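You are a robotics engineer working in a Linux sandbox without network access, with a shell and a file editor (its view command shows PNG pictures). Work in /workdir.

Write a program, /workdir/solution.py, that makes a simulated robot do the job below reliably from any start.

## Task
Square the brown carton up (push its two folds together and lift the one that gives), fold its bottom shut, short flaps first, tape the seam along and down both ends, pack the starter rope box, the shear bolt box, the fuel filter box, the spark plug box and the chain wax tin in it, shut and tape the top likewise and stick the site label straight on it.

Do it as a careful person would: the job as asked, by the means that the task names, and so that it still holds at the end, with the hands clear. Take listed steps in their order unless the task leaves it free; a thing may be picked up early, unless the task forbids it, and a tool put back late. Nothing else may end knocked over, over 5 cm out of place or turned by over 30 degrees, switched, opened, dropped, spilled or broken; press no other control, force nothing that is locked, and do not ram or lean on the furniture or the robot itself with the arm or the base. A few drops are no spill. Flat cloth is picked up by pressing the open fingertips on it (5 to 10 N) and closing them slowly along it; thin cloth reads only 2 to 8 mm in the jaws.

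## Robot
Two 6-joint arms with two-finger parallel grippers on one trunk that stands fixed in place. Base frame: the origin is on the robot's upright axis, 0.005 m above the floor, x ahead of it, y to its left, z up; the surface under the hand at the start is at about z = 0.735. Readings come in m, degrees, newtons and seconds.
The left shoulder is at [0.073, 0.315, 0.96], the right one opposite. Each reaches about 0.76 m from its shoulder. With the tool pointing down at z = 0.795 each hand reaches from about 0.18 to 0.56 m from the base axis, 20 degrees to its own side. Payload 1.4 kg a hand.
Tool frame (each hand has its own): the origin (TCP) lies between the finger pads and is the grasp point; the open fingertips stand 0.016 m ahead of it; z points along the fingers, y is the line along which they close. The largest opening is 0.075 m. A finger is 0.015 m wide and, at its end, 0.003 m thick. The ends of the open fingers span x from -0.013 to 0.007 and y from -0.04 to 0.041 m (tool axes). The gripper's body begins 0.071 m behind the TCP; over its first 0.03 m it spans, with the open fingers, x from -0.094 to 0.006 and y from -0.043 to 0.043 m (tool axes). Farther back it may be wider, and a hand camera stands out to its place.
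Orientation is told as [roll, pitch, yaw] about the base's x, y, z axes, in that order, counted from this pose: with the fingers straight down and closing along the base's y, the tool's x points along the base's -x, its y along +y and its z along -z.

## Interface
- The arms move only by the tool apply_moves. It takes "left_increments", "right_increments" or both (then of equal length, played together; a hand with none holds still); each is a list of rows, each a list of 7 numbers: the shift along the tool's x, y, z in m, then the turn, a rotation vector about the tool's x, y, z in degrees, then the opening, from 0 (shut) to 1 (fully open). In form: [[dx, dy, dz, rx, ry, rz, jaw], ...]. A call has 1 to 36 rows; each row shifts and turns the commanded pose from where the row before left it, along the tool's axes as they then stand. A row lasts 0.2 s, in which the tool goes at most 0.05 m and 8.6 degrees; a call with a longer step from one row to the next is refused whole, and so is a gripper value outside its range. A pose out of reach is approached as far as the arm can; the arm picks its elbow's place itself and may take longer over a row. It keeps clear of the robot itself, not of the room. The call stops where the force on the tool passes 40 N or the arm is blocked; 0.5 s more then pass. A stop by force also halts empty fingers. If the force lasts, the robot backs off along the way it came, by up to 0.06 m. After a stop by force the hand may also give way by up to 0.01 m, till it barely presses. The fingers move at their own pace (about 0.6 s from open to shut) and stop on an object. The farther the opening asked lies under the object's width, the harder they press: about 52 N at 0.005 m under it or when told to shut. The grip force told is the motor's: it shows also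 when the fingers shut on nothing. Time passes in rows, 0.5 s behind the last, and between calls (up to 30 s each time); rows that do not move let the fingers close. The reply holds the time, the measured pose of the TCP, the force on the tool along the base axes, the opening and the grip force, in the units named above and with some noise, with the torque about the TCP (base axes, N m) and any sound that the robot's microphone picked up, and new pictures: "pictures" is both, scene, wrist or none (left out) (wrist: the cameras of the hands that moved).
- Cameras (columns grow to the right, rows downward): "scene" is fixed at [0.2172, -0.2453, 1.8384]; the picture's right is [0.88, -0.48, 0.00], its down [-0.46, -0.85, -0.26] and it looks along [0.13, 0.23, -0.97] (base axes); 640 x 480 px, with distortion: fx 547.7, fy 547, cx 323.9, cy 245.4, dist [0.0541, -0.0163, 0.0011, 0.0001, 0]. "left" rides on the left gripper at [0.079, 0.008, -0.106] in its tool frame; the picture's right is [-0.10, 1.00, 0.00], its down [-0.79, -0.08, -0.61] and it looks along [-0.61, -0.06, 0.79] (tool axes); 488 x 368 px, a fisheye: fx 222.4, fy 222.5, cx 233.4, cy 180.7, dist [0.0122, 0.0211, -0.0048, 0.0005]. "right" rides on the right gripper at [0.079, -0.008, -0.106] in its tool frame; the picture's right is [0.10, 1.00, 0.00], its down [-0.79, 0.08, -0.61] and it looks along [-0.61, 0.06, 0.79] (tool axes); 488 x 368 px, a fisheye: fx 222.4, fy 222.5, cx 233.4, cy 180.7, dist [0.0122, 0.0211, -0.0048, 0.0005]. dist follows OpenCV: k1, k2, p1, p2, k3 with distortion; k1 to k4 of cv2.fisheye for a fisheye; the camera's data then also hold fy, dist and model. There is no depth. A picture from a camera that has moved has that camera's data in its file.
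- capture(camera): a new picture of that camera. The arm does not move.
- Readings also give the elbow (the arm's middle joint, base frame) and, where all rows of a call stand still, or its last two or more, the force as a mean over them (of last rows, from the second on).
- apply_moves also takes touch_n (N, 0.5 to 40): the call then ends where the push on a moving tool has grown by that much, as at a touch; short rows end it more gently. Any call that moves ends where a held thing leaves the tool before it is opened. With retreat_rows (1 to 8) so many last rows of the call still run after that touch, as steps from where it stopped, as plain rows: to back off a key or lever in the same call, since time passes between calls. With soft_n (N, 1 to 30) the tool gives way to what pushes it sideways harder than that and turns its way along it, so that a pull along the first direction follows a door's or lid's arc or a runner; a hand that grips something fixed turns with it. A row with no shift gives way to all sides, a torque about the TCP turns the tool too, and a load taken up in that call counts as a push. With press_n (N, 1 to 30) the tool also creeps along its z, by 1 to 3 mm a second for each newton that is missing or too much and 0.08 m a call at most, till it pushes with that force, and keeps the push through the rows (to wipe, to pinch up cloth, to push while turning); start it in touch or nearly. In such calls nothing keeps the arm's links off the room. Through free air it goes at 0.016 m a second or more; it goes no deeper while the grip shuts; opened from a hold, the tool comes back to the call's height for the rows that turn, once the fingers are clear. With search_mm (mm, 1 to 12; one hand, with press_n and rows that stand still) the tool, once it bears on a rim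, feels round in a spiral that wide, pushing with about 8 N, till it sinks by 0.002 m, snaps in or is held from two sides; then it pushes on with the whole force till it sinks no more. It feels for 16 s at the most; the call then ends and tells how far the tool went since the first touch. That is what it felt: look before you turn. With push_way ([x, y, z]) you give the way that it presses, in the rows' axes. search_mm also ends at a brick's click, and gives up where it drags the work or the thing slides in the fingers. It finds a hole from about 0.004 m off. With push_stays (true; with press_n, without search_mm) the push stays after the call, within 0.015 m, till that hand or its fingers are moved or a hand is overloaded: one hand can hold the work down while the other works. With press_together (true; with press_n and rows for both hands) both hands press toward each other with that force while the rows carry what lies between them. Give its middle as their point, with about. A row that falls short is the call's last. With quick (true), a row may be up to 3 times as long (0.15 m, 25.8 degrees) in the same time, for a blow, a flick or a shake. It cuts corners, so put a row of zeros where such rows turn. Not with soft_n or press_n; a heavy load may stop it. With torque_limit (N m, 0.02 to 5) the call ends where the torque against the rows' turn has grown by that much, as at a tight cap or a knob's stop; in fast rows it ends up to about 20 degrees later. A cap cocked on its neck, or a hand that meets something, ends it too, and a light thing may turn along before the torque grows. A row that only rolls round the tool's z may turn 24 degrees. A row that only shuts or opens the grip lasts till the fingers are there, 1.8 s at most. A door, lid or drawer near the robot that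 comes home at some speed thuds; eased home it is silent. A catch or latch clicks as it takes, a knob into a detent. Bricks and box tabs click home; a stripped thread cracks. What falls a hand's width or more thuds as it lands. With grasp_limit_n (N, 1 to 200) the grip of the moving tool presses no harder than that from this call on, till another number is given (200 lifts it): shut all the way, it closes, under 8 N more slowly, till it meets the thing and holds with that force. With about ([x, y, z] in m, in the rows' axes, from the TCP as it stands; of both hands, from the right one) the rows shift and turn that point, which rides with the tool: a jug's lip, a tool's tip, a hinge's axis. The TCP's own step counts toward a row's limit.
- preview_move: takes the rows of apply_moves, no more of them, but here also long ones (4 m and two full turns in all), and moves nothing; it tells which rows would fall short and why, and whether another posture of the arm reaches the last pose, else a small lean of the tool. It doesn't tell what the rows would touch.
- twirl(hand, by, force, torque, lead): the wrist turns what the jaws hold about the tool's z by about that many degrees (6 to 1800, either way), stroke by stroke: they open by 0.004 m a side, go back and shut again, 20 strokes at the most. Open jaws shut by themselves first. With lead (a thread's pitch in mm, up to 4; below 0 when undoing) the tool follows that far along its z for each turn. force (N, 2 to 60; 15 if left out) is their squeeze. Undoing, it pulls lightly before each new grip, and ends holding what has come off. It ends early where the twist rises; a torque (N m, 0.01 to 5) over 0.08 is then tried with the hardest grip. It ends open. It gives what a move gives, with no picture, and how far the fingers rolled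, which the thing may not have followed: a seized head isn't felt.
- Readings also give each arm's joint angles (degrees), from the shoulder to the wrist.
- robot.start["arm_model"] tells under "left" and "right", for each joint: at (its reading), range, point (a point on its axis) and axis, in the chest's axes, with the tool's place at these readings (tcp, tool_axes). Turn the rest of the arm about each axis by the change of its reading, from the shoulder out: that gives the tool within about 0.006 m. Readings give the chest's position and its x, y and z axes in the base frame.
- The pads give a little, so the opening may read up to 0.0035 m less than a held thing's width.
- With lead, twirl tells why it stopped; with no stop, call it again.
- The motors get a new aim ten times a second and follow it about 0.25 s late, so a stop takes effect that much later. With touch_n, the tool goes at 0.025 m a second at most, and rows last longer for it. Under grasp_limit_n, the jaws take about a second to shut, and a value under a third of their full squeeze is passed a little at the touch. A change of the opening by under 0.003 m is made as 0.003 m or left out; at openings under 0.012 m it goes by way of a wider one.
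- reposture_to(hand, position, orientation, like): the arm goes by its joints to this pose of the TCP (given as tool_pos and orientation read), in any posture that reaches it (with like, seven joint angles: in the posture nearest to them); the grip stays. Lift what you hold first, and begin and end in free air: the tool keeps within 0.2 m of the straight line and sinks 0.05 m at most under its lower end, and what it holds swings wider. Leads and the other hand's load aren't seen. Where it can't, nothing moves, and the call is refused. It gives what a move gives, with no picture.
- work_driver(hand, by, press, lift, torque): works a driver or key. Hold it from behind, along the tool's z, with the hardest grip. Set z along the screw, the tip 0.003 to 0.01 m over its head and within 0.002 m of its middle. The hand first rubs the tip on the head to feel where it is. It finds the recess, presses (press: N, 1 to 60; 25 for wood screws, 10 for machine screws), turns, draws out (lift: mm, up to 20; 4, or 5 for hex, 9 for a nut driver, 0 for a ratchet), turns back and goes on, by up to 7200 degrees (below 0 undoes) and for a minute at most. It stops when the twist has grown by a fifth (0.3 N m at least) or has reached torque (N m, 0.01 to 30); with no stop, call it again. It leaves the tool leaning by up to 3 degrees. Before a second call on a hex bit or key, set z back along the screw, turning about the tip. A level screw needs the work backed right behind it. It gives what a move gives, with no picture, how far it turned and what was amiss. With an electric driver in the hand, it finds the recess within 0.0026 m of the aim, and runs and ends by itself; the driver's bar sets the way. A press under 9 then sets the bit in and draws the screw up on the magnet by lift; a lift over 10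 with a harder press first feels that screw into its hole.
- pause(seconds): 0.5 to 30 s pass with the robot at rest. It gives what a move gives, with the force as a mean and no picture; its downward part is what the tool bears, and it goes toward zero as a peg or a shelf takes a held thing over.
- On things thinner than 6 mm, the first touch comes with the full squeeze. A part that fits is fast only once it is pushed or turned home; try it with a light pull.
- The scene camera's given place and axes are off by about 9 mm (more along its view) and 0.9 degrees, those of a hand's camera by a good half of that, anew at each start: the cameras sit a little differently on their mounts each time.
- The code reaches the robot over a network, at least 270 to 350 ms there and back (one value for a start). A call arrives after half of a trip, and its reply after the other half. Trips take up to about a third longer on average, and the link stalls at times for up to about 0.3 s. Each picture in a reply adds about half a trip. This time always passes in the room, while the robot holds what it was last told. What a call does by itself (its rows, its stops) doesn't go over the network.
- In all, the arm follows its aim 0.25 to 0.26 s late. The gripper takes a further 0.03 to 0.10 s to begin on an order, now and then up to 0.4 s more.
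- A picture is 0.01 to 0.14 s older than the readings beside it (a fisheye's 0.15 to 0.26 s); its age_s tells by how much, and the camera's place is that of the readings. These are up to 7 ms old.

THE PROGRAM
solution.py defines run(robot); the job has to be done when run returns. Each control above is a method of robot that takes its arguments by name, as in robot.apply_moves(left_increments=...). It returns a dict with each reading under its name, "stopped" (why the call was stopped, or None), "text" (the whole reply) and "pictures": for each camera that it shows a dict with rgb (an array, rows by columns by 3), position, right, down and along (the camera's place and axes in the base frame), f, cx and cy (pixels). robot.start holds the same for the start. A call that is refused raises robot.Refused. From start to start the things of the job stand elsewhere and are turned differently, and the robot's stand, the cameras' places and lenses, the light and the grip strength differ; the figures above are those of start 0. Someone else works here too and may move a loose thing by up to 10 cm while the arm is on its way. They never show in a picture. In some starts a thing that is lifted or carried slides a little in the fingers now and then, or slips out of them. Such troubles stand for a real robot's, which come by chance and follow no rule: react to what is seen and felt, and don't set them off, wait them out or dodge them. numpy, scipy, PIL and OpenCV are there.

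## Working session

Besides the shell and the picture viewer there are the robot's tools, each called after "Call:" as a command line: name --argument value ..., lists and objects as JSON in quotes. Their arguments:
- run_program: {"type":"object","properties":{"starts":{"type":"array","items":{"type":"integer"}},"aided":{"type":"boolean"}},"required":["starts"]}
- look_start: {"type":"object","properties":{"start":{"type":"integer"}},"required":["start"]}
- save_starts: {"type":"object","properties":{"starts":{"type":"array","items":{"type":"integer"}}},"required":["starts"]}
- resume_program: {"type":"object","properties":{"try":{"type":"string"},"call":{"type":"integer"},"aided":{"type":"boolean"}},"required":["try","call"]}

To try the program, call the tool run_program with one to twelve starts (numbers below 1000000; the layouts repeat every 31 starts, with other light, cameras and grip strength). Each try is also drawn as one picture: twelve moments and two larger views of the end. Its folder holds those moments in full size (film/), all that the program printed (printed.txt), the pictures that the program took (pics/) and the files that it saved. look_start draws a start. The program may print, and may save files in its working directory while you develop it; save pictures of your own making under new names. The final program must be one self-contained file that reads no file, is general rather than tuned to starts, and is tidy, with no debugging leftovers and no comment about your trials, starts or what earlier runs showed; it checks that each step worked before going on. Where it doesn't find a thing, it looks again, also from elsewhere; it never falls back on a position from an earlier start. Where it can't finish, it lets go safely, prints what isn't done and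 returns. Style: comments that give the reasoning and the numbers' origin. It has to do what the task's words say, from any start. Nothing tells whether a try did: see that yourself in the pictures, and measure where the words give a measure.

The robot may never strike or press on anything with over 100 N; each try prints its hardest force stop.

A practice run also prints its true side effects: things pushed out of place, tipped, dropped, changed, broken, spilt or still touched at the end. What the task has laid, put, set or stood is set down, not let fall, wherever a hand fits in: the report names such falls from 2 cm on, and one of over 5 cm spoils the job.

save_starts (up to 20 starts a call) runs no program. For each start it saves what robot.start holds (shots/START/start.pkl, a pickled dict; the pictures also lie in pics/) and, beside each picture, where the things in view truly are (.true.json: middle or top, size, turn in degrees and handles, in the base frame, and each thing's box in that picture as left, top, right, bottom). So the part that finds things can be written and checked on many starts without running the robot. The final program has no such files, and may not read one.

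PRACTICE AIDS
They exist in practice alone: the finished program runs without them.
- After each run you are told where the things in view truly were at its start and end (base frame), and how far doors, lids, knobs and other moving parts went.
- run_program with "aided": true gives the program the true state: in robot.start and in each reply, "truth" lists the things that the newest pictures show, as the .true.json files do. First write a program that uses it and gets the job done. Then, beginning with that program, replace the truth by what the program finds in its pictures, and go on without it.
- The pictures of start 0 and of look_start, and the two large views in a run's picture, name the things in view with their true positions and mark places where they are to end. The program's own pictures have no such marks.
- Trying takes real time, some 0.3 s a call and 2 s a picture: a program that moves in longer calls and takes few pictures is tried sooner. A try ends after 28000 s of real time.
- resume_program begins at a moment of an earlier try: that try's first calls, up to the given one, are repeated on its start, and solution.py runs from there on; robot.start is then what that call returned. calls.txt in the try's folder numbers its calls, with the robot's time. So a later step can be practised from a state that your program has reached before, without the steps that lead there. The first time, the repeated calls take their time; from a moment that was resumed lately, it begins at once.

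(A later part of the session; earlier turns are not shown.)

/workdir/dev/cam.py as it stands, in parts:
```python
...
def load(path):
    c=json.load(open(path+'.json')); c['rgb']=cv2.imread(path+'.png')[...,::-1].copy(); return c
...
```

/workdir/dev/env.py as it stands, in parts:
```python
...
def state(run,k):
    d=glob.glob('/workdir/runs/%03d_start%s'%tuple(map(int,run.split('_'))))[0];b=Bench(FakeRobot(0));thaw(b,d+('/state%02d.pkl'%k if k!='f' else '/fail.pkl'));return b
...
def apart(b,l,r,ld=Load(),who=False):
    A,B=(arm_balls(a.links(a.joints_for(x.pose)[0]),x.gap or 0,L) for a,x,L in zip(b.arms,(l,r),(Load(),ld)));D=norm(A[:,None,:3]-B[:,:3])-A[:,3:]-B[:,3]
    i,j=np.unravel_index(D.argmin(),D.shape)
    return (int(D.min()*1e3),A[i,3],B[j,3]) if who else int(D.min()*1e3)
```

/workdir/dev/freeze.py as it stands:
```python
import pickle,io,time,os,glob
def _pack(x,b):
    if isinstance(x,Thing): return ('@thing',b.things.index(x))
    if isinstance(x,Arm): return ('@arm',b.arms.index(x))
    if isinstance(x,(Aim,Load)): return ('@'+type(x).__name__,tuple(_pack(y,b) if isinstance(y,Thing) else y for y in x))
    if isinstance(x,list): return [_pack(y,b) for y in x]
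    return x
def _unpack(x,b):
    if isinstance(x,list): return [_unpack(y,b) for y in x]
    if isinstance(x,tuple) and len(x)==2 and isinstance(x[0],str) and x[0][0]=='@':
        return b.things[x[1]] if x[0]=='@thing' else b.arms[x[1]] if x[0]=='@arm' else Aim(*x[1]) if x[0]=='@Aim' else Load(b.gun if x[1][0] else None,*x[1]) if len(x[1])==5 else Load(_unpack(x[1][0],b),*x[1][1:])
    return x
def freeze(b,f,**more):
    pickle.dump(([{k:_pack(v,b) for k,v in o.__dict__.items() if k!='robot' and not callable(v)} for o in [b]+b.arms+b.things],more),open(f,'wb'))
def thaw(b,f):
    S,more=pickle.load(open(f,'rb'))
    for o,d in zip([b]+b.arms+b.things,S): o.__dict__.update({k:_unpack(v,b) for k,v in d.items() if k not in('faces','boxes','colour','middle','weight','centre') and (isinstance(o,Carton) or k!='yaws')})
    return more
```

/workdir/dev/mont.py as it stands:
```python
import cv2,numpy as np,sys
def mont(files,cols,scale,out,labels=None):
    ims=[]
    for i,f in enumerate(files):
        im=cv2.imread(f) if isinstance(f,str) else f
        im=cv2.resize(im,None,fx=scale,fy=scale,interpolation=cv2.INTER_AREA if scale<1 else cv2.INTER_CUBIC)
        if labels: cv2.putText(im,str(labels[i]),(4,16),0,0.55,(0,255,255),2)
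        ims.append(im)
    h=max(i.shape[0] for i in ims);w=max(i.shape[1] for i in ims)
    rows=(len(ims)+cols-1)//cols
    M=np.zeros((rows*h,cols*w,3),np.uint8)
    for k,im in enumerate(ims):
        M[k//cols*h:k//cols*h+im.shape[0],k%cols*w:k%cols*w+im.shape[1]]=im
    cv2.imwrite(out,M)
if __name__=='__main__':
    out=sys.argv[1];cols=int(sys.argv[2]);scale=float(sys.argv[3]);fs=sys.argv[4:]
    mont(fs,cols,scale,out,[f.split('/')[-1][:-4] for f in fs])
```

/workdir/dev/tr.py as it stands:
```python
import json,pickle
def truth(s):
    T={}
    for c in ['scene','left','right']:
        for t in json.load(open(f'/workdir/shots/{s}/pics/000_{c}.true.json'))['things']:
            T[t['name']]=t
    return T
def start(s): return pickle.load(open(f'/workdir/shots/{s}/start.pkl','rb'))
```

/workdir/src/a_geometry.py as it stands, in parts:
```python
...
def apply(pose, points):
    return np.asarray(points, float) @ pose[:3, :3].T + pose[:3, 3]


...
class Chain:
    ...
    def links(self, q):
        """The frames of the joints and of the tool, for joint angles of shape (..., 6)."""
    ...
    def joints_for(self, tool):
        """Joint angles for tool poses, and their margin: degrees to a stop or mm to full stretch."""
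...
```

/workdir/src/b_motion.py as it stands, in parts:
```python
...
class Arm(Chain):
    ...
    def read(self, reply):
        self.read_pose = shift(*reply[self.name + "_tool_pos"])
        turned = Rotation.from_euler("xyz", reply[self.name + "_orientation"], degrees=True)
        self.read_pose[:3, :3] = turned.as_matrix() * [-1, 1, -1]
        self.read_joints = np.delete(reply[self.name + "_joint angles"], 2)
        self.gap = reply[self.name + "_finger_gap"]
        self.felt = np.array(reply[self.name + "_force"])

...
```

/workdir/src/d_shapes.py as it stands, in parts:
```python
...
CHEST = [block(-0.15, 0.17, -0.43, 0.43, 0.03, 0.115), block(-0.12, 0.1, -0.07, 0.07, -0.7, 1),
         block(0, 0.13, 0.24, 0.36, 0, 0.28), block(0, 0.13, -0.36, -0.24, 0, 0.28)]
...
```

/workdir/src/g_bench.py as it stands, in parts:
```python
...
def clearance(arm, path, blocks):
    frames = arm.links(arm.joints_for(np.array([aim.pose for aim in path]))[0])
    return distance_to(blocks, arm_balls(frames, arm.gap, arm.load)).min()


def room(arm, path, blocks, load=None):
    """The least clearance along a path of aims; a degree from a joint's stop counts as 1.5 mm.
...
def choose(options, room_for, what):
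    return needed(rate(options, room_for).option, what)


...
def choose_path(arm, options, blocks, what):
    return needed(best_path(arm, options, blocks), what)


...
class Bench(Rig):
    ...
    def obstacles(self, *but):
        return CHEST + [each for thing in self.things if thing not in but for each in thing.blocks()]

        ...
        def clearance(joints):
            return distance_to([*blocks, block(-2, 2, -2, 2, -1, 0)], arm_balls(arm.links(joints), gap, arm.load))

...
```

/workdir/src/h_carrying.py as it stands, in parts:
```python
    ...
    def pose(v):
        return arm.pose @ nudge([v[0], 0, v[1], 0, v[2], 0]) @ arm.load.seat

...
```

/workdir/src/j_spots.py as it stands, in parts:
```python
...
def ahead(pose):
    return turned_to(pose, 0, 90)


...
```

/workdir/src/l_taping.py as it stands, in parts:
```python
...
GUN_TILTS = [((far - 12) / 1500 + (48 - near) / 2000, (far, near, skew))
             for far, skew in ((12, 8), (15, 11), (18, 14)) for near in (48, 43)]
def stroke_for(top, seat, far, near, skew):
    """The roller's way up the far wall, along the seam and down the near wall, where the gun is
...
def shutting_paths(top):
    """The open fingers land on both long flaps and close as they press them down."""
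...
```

View /workdir/v/a.png

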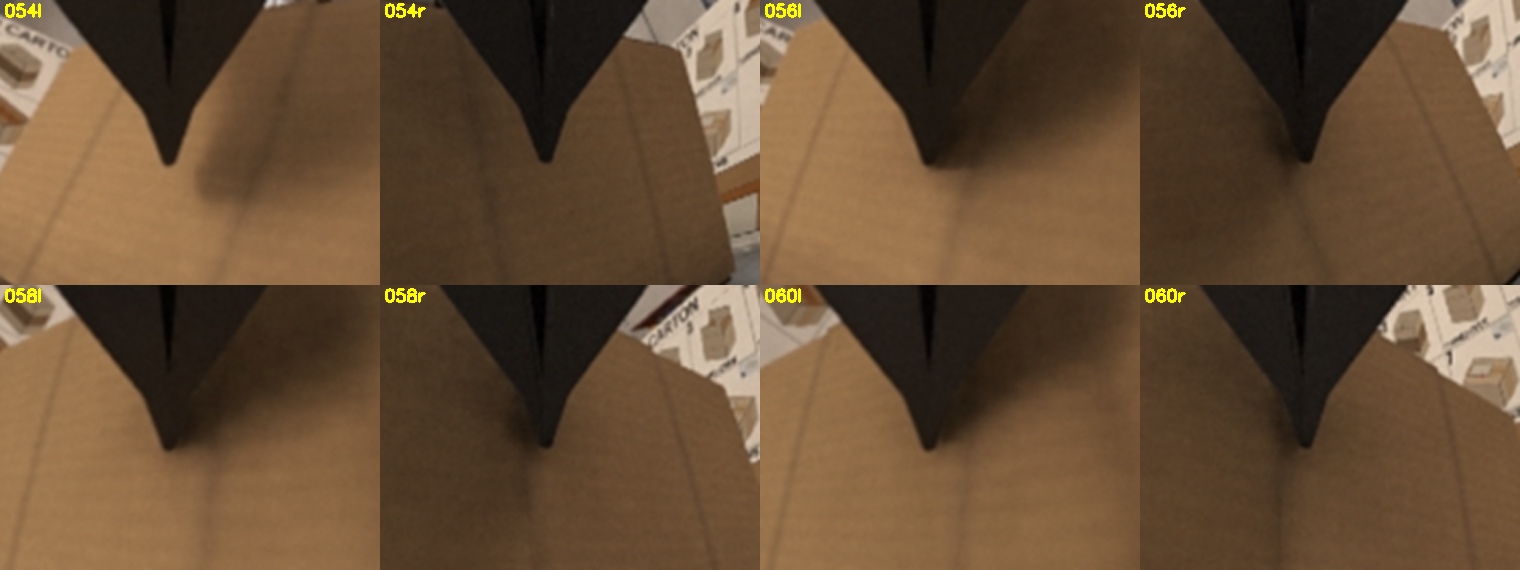

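```bash
cd /workdir; grep -h -o "row [0-9]*: [^;]*;" runs/*/log.txt | sed 's/row [0-9]*//' | sort | uniq -c; cat > /tmp/t.py <<'E'
exec(open('/workdir/dev/env.py').read())
b=state('82_20','f');T=ahead(b.carton.top);L,R=b.arms
P=choose_path(L,shutting_paths(T),b.obstacles(b.carton),'');
tilt=choose(GUN_TILTS,lambda t:room(R,sum(stroke_for(T,R.load.seat,*t),[]),b.obstacles(b.carton)),'');r=stroke_for(T,R.load.seat,*tilt).start[0]
print(tilt,[apart(b,p,r,who=True) for p in P]);print([round(clearance(L,[p],CHEST),3) for p in P],L.joints_for(P[-1].pose),P[-1].pose[:3,2])
print([[round(clearance(L,[P[-1]],[c]),3) for c in CHEST]]);print(L.links(L.joints_for(P[-1].pose)[0])[:,:3,3],apply(P[-1].pose,[.086,0,-.115]))
E
python3 /tmp/t.py | sed 's/np.float64//g'; grep '#225' runs/082_start20/log.txt | cut -c150-
```

```text
      2 : joint 3 at its end (1 is at the shoulder);
      7 : joint 4 at its end (1 is at the shoulder);
      3 : the arm would meet the other arm;
     10 : the arm would meet the robot's body;
(12, 43, 8) [(57, (0.001), (0.001)), (74, (0.001), (0.001)), (77, (0.001), (0.001)), (81, (0.001), (0.001)), (85, (0.001), (0.001)), (89, (0.001), (0.001)), (94, (0.001), (0.001)), (99, (0.001), (0.001)), (99, (0.001), (0.001))]
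[(0.048), (0.049), (0.049), (0.049), (0.046), (0.041), (0.035), (0.029), (0.029)] (array([ 56.316,  23.826, 109.009,  15.664, 115.037,  34.971]), (62.96279609558289)) [ 0.623 -0.158 -0.766]
[[(0.029), (0.049), (0.168), (0.217)]]
[[ 0.06   0.297  0.22 ]
 [ 0.071  0.28   0.22 ]
 [ 0.127  0.191  0.462]
 [ 0.251  0.008  0.341]
 [ 0.273 -0.024  0.278]
 [ 0.273 -0.024  0.278]
 [ 0.344 -0.042  0.122]] [ 0.208 -0.008  0.155]
 degrees)"} |l e[-3 -5 -3] 1d F[ 0 -1 14] g37 |r e[1 0 1] 1d F[-5  0 -6] g21
```

```bash
cd /workdir; wc -l src/*.py; cat src/a_geometry.py src/b_motion.py
```

```text
   168 src/a_geometry.py
   194 src/b_motion.py
   173 src/c_cameras.py
   174 src/d_shapes.py
   176 src/e_sight.py
   200 src/f_things.py
   277 src/g_bench.py
   153 src/h_carrying.py
   164 src/i_squaring.py
   214 src/j_spots.py
    58 src/k_flaps.py
   125 src/l_taping.py
    57 src/m_packing.py
    86 src/n_label.py
    64 src/z_run.py
  2283 total
"""Square up a carton, fold and tape its bottom, pack it, fold and tape its top, label it.

Lengths are in metres, angles in degrees, forces in newtons; a pose is a 4 x 4 matrix. Places are
told in the table frame: the base frame, raised so that the table's top is at z = 0.
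"""
import copy
import itertools
from collections import namedtuple

import cv2
import numpy as np
from scipy.linalg import block_diag
from scipy.sparse import coo_matrix
from scipy.sparse.csgraph import connected_components, dijkstra
from scipy.spatial.transform import Rotation


class Failed(Exception):
    """A step did not do what it should."""


# ---------------------------------------------------------------- geometry

X, Y, Z = np.eye(3)
inv = np.linalg.inv


def cos(degrees):
    return np.cos(np.radians(degrees))


def sin(degrees):
    return np.sin(np.radians(degrees))


def norm(v):
    return np.linalg.norm(v, axis=-1)


def unit(v):
    return v / np.maximum(norm(v), 1e-12)[..., None]


def wrap(degrees, period=360):
    return (degrees + period / 2) % period - period / 2


def shift(x=0.0, y=0.0, z=0.0):
    pose = np.eye(4)
    pose[:3, 3] = x, y, z
    return pose


def turn(axis, degrees):
    """A turn about X, Y or Z; an array of angles gives an array of poses."""
    i, j = (np.argmax(axis) + [1, 2]) % 3
    pose = np.zeros(np.shape(degrees) + (4, 4)) + np.eye(4)
    pose[..., i, i] = pose[..., j, j] = cos(degrees)
    pose[..., j, i] = sin(degrees)
    pose[..., i, j] = -pose[..., j, i]
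    return pose


def nudge(change):
    """The pose for a shift and a rotation vector, six numbers in all."""
    pose = shift(*change[:3])
    pose[:3, :3] = Rotation.from_rotvec(change[3:6], degrees=True).as_matrix()
    return pose


def change_of(a, b):
    """The six numbers for which a @ nudge(...) is b."""
    step = inv(a) @ b
    return np.r_[step[:3, 3], Rotation.from_matrix(step[:3, :3]).as_rotvec(degrees=True)]


def between(a, b, share):
    return a @ nudge(change_of(a, b) * share)


def placed(x, y, z, yaw):
    return shift(x, y, z) @ turn(Z, yaw)


def yaw_of(pose):
    return np.degrees(np.arctan2(pose[..., 1, 0], pose[..., 0, 0]))


def upright(pose):
    """The pose on the table under one that is nearly level."""
    return placed(*pose[:2, 3], 0, yaw_of(pose))


def apply(pose, points):
    return np.asarray(points, float) @ pose[:3, :3].T + pose[:3, 3]


# ---------------------------------------------------------------- the arms' kinematics

# Sizes and ranges are those of robot.start["arm_model"]. Its third joint never moves and is left
# out; the forearm is cranked against the elbow's reading.
SIDES = {"left": 1, "right": -1}
UPPER_ARM, FOREARM, WRIST_LINK, CRANK = 0.264, 0.2522, 0.0738, 13.76
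WRIST_TO_TCP = np.array([0.044, 0.0, 0.1664])
JOINT_LOW = np.array([-148, -88, 2, -88, 2, -118])
JOINT_HIGH = np.array([173, 118, 175, 88, 178, 118])
TIP = 0.016  # the fingertips stand this far ahead of the TCP
OPENING = 0.075


class Chain:
    """The six moving joints of the arm on one side."""

    def __init__(self, side, table_height=0.0):
        self.side = side
        self.shoulder = shift(0.06, 0.3 * side, 0.96 - table_height)

    def links(self, q):
        """The frames of the joints and of the tool, for joint angles of shape (..., 6)."""
        q = np.moveaxis(np.asarray(q, float), -1, 0)
        steps = [self.shoulder @ turn(Z, -self.side * q[0]),
                 shift(0.02) @ turn(Y, q[1]),
                 shift(z=UPPER_ARM) @ turn(Y, q[2] - CRANK),
                 shift(z=FOREARM) @ turn(Y, q[3] + CRANK),
                 shift(z=WRIST_LINK) @ turn(X, -self.side * (q[4] - 90)),
                 turn(Z, -self.side * q[5]),
                 shift(*WRIST_TO_TCP)]
        return np.stack(list(itertools.accumulate(steps, np.matmul)), -3)

    def joints_for(self, tool):
        """Joint angles for tool poses, and their margin: degrees to a stop or mm to full stretch."""
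        tool = inv(self.shoulder) @ tool
        wrist = tool[..., :3, 3] - tool[..., :3, :3] @ WRIST_TO_TCP
        swing = np.degrees(np.arctan2(wrist[..., 1], wrist[..., 0]))
        local = turn(Z, -swing) @ tool
        slope = np.degrees(np.arctan2(local[..., 0, 2], local[..., 2, 2])) % 360
        bend = np.degrees(np.arcsin(np.clip(-local[..., 1, 2], -1, 1)))
        roll = np.degrees(np.arctan2(local[..., 1, 0], local[..., 1, 1]))
        out = norm(wrist[..., :2]) - 0.02 - WRIST_LINK * sin(slope)
        up = wrist[..., 2] - WRIST_LINK * cos(slope)
        span = np.hypot(out, up)
        elbow = (span ** 2 - UPPER_ARM ** 2 - FOREARM ** 2) / (2 * UPPER_ARM * FOREARM)
        elbow = np.degrees(np.arccos(np.clip(elbow, -1, 1)))
        lift = np.degrees(np.arctan2(out, up)
                          - np.arctan2(FOREARM * sin(elbow), UPPER_ARM + FOREARM * cos(elbow)))
        q = np.stack([-self.side * swing, lift, elbow + CRANK, slope - lift - elbow - CRANK,
                      90 - self.side * bend, -self.side * roll], -1)
        margin = np.minimum(q - JOINT_LOW, JOINT_HIGH - q).min(-1)
        return q, np.minimum(margin, (UPPER_ARM + FOREARM - span) * 1000)

    def torques(self, frames, point, force):
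        """The joint torques that a force at a point gives."""
        axes = frames[range(6), :3, [2, 1, 1, 1, 0, 2]]
        axes[[0, 4, 5]] *= -self.side
        return (axes * np.cross(point - frames[:6, :3, 3], force)).sum(-1)

    def own_weight(self, frames):
        """Joint torques from the links' weights (estimated from their sizes), at their middles."""
        ends = frames[:, :3, 3]
        middles = np.vstack([(ends[1:5] + ends[2:6]) / 2, apply(frames[5], [0.015, 0, 0.075])])
        weights = np.array([12.7, 9.8, 4.4, 3.9, 6.9])
        return np.tril(self.torques(frames, middles[:, None], -weights[:, None, None] * Z), 1).sum(0)


def hand(point, yaw=0.0, pitch=0.0, lean=0.0):
    """The tool pose with the fingertips at a point. From straight down, the fingers are swung to
    the left by lean, forward by pitch, and the whole is turned about the upright by yaw."""
    return placed(*point, yaw) @ turn(Y, -pitch) @ turn(X, lean) @ turn(Y, 180) @ shift(z=-TIP)


# ---------------------------------------------------------------- moving the arms

# The joints give like springs (degrees per N m, from 80 and 10 N m per radian), and friction makes
# them trail their command by TRAIL. Unseen by the motors, the links bend by a further 7 % of that
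# give and the gears have a little play. All this is fed forward, so that a hand gets to where it
# is sent and pushes there with the force that is asked.
GIVE = np.degrees(1 / np.array([80, 80, 80, 10, 10, 10]))
TRAIL = np.array([0.2, 0.68, 0.6, 0.46, 0.41, 0.37])
BEND, PLAY = 0.07 * GIVE, 0.12
SWEEP = np.array([1.7, 1.7, 1.4, 1, 1, 1])  # how far a degree of each joint moves the hand
NO_FORCE = np.zeros(3)
FINGERTIP = TIP * Z

# Where a hand is to go: the tool's pose, the jaws' gap (None keeps it), the force that it is to
# exert there and the point of the tool frame that exerts it.
Aim = namedtuple("Aim", "pose gap force at", defaults=(None, NO_FORCE, FINGERTIP))
# What a hand carries: its weight, and its centre of mass, pose and shape in the tool frame.
Load = namedtuple("Load", "thing weight centre seat blocks balls",
                  defaults=(None, 0.0, FINGERTIP, None, (), np.zeros((0, 4))))


class Arm(Chain):
    """One arm: what it was last told, what it reads, and how its readings are off."""

    def __init__(self, name, reply):
        super().__init__(SIDES[name], 0.74)  # good to a centimetre; the survey measures it
        self.name = name
        self.zero_error = np.zeros(6)
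        self.heading = np.zeros(6)  # the way each joint last went, from -1 to 1
        self.load = Load()
        self.read(reply)
        self.command = self.read_pose
        self.mount = inv(self.read_pose) @ camera_pose(reply["pictures"][name])
        self.aim = Aim(self.links(self.read_joints)[-1], OPENING)
        self.grey = None  # the table's colour in this hand's camera
        self.motor_aim = self.read_joints

    def read(self, reply):
        self.read_pose = shift(*reply[self.name + "_tool_pos"])
        turned = Rotation.from_euler("xyz", reply[self.name + "_orientation"], degrees=True)
        self.read_pose[:3, :3] = turned.as_matrix() * [-1, 1, -1]
        self.read_joints = np.delete(reply[self.name + "_joint angles"], 2)
        self.gap = reply[self.name + "_finger_gap"]
        self.felt = np.array(reply[self.name + "_force"])

    def strain(self, q, aim):
        """The joint torques from load and push, and the joints' unread bending with them."""
        frames = self.links(q)
        outer = (self.torques(frames, apply(frames[-1], aim.at), -aim.force)
                 + self.torques(frames, apply(frames[-1], self.load.centre),
                           -self.load.weight * Z))
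        total = outer + self.own_weight(frames)
        # The play is taken up the way the torque goes; an unloaded link lags behind its motor.
        return outer, BEND * total + PLAY * np.tanh(total * GIVE * 9 - self.heading * 2)

    @property
    def joints(self):
        q = self.read_joints + self.zero_error
        return q + self.strain(q, self.aim)[1]

    @property
    def pose(self):
        return self.links(self.joints)[-1]

    @property
    def tip(self):
        return apply(self.pose, FINGERTIP)

    @property
    def miss(self):
        """How far the point that it works with is from its aim."""
        return apply(self.pose, self.aim.at) - apply(self.aim.pose, self.aim.at)

    def command_for(self, aim):
        q, margin = self.joints_for(aim.pose)
        if margin < -4:  # more than any zero error could make up for
            raise Failed(f"the {self.name} hand cannot reach that far")
        outer, bent = self.strain(q, aim)
        q = q - self.zero_error - GIVE * outer
        self.heading = np.clip(self.heading + (q - self.motor_aim) / 0.12, -1, 1)
        self.motor_aim = q
        # The elbow is kept a little bent: stretched, it could go over to the other side.
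        q = np.clip(q - bent + TRAIL * self.heading, JOINT_LOW + [1, 1, 18, 1, 1, 1], JOINT_HIGH - 1)
        return Chain(self.side).links(q)[-1]


def blend(a, b, share):
    """An aim part of the way from a to b; b's point of action goes along a straight line."""
    at = shift(*b.at)
    return Aim(between(a.pose @ at, b.pose @ at, share) @ inv(at), b.gap,
               a.force + (b.force - a.force) * share, b.at)


def rows_needed(a, b, step, swing):
    change = change_of(a, b)
    return int(max(norm(change[:3]) / step, norm(change[3:]) / swing) + 0.999)


def eased(routes):
    """Joint angles, row by row, along lines from each arm's aim through its route."""
    routes = {arm: np.array([arm.joints_for(arm.aim.pose)[0], *route]) for arm, route in routes.items()}
    along = {arm: np.r_[0, np.cumsum(norm(np.diff(route, axis=0) * SWEEP))]
             for arm, route in routes.items()}
    count = int(max(way[-1] for way in along.values()) / 9) + 4
    shares = np.cumsum(np.minimum(np.minimum(np.arange(count) + 1, count - np.arange(count)), 4))
    return {arm: np.transpose([np.interp(shares / shares[-1] * along[arm][-1], along[arm], column)
                               for column in route.T]) for arm, route in routes.items()}


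class Rig:
    """The robot with both its arms."""

    def __init__(self, robot):
        self.robot = robot
        self.left, self.right = self.arms = [Arm(name, robot.start) for name in SIDES]

    def call(self, control, **arguments):
        try:
            reply = getattr(self.robot, control)(**arguments)
        except self.robot.Refused as refusal:
            raise Failed(f"{control} was refused: {refusal}") from refusal
        for arm in self.arms:
            arm.read(reply)
        return reply

    def move(self, paths, speed=0.12, rest=0, **options):
        """Take arms through their lists of aims, in step with each other, and then stand still
        for some rows. Returns the last reply, with all that was heard on the way."""
        rows = {arm: [] for arm in paths}
        before = {arm: (arm.aim, arm.command) for arm in paths}
        try:
            for k in range(max(map(len, paths.values())) + rest):
                self.add_rows(rows, {arm: path[min(k, len(path) - 1)]
                                     for arm, path in paths.items()}, speed)
        except Failed:
            for arm in paths:
                arm.aim, arm.command = before[arm]
            raise
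        heard, count = "", max(map(len, rows.values()))
        for first in range(0, count, 36):
            part = {arm.name + "_increments": rows[arm][first:first + 36] for arm in paths}
            reply = self.call("apply_moves", **part, **options)
            heard += str(reply.get("heard") or "")
            if reply["stopped"] or any("out of reach" in key for key in reply):
                self.lose_track(paths)
                raise Failed(f"a move ended early ({reply['stopped'] or 'out of reach'})")
        return dict(reply, heard=heard)

    @staticmethod
    def add_rows(rows, goals, speed):
        """Rows of 0.2 s to the goals; a turn counts as a shift 0.2 m from its axis, and a force
        builds up by 2 N a row at most."""
        starts = {arm: arm.aim for arm in goals}
        count = max(max(rows_needed(arm.aim.pose, goal.pose, 0.2 * speed, np.degrees(speed)),
                        int(norm(goal.force - arm.aim.force) / 2), 1)
                    for arm, goal in goals.items())
        for k in range(count):
            commands = {}
            for arm, goal in goals.items():
                goal = goal._replace(gap=arm.aim.gap if goal.gap is None else goal.gap)
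                arm.aim = blend(starts[arm], goal, (k + 1) / count)
                commands[arm] = arm.command_for(arm.aim)
            parts = max(1, *(rows_needed(arm.command, commands[arm], 0.049, 8.5) for arm in goals))
            for arm, command in commands.items():
                poses = [between(arm.command, command, n / parts) for n in range(parts + 1)]
                rows[arm] += [[*change_of(a, b).tolist(), float(arm.aim.gap / OPENING)]
                              for a, b in zip(poses, poses[1:])]
                arm.command = command

    def lose_track(self, arms):
        """After a broken-off call the command is unknown; going to the pose as read sets it."""
        for arm in arms:
            pose = arm.command = arm.read_pose
            angles = Rotation.from_matrix(pose[:3, :3] * [-1, 1, -1]).as_euler("xyz", degrees=True)
            try:
                self.call("reposture_to", hand=arm.name, position=pose[:3, 3].tolist(),
                          orientation=angles.tolist())
            except Failed:
                pass  # a stop by force has itself put the command there
            arm.aim = Aim(arm.pose, arm.aim.gap)

    def swing(self, ways, gap=None):
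        """Take arms through joint angles, one set of them a row."""
        return self.move({arm: [Aim(pose, gap) for pose in arm.links(way)[:, -1]]
                          for arm, way in ways.items()}, speed=0.5)

    def look(self, arms=None):
        """New views from the hands' cameras. A picture is up to 0.26 s old and the arm trails by
        as much again, so the arms first stand still."""
        arms = arms or self.arms
        reply = self.move({arm: [arm.aim] for arm in arms}, pictures="wrist")
        return [View(reply["pictures"][arm.name], arm, self.arms) for arm in arms]
```

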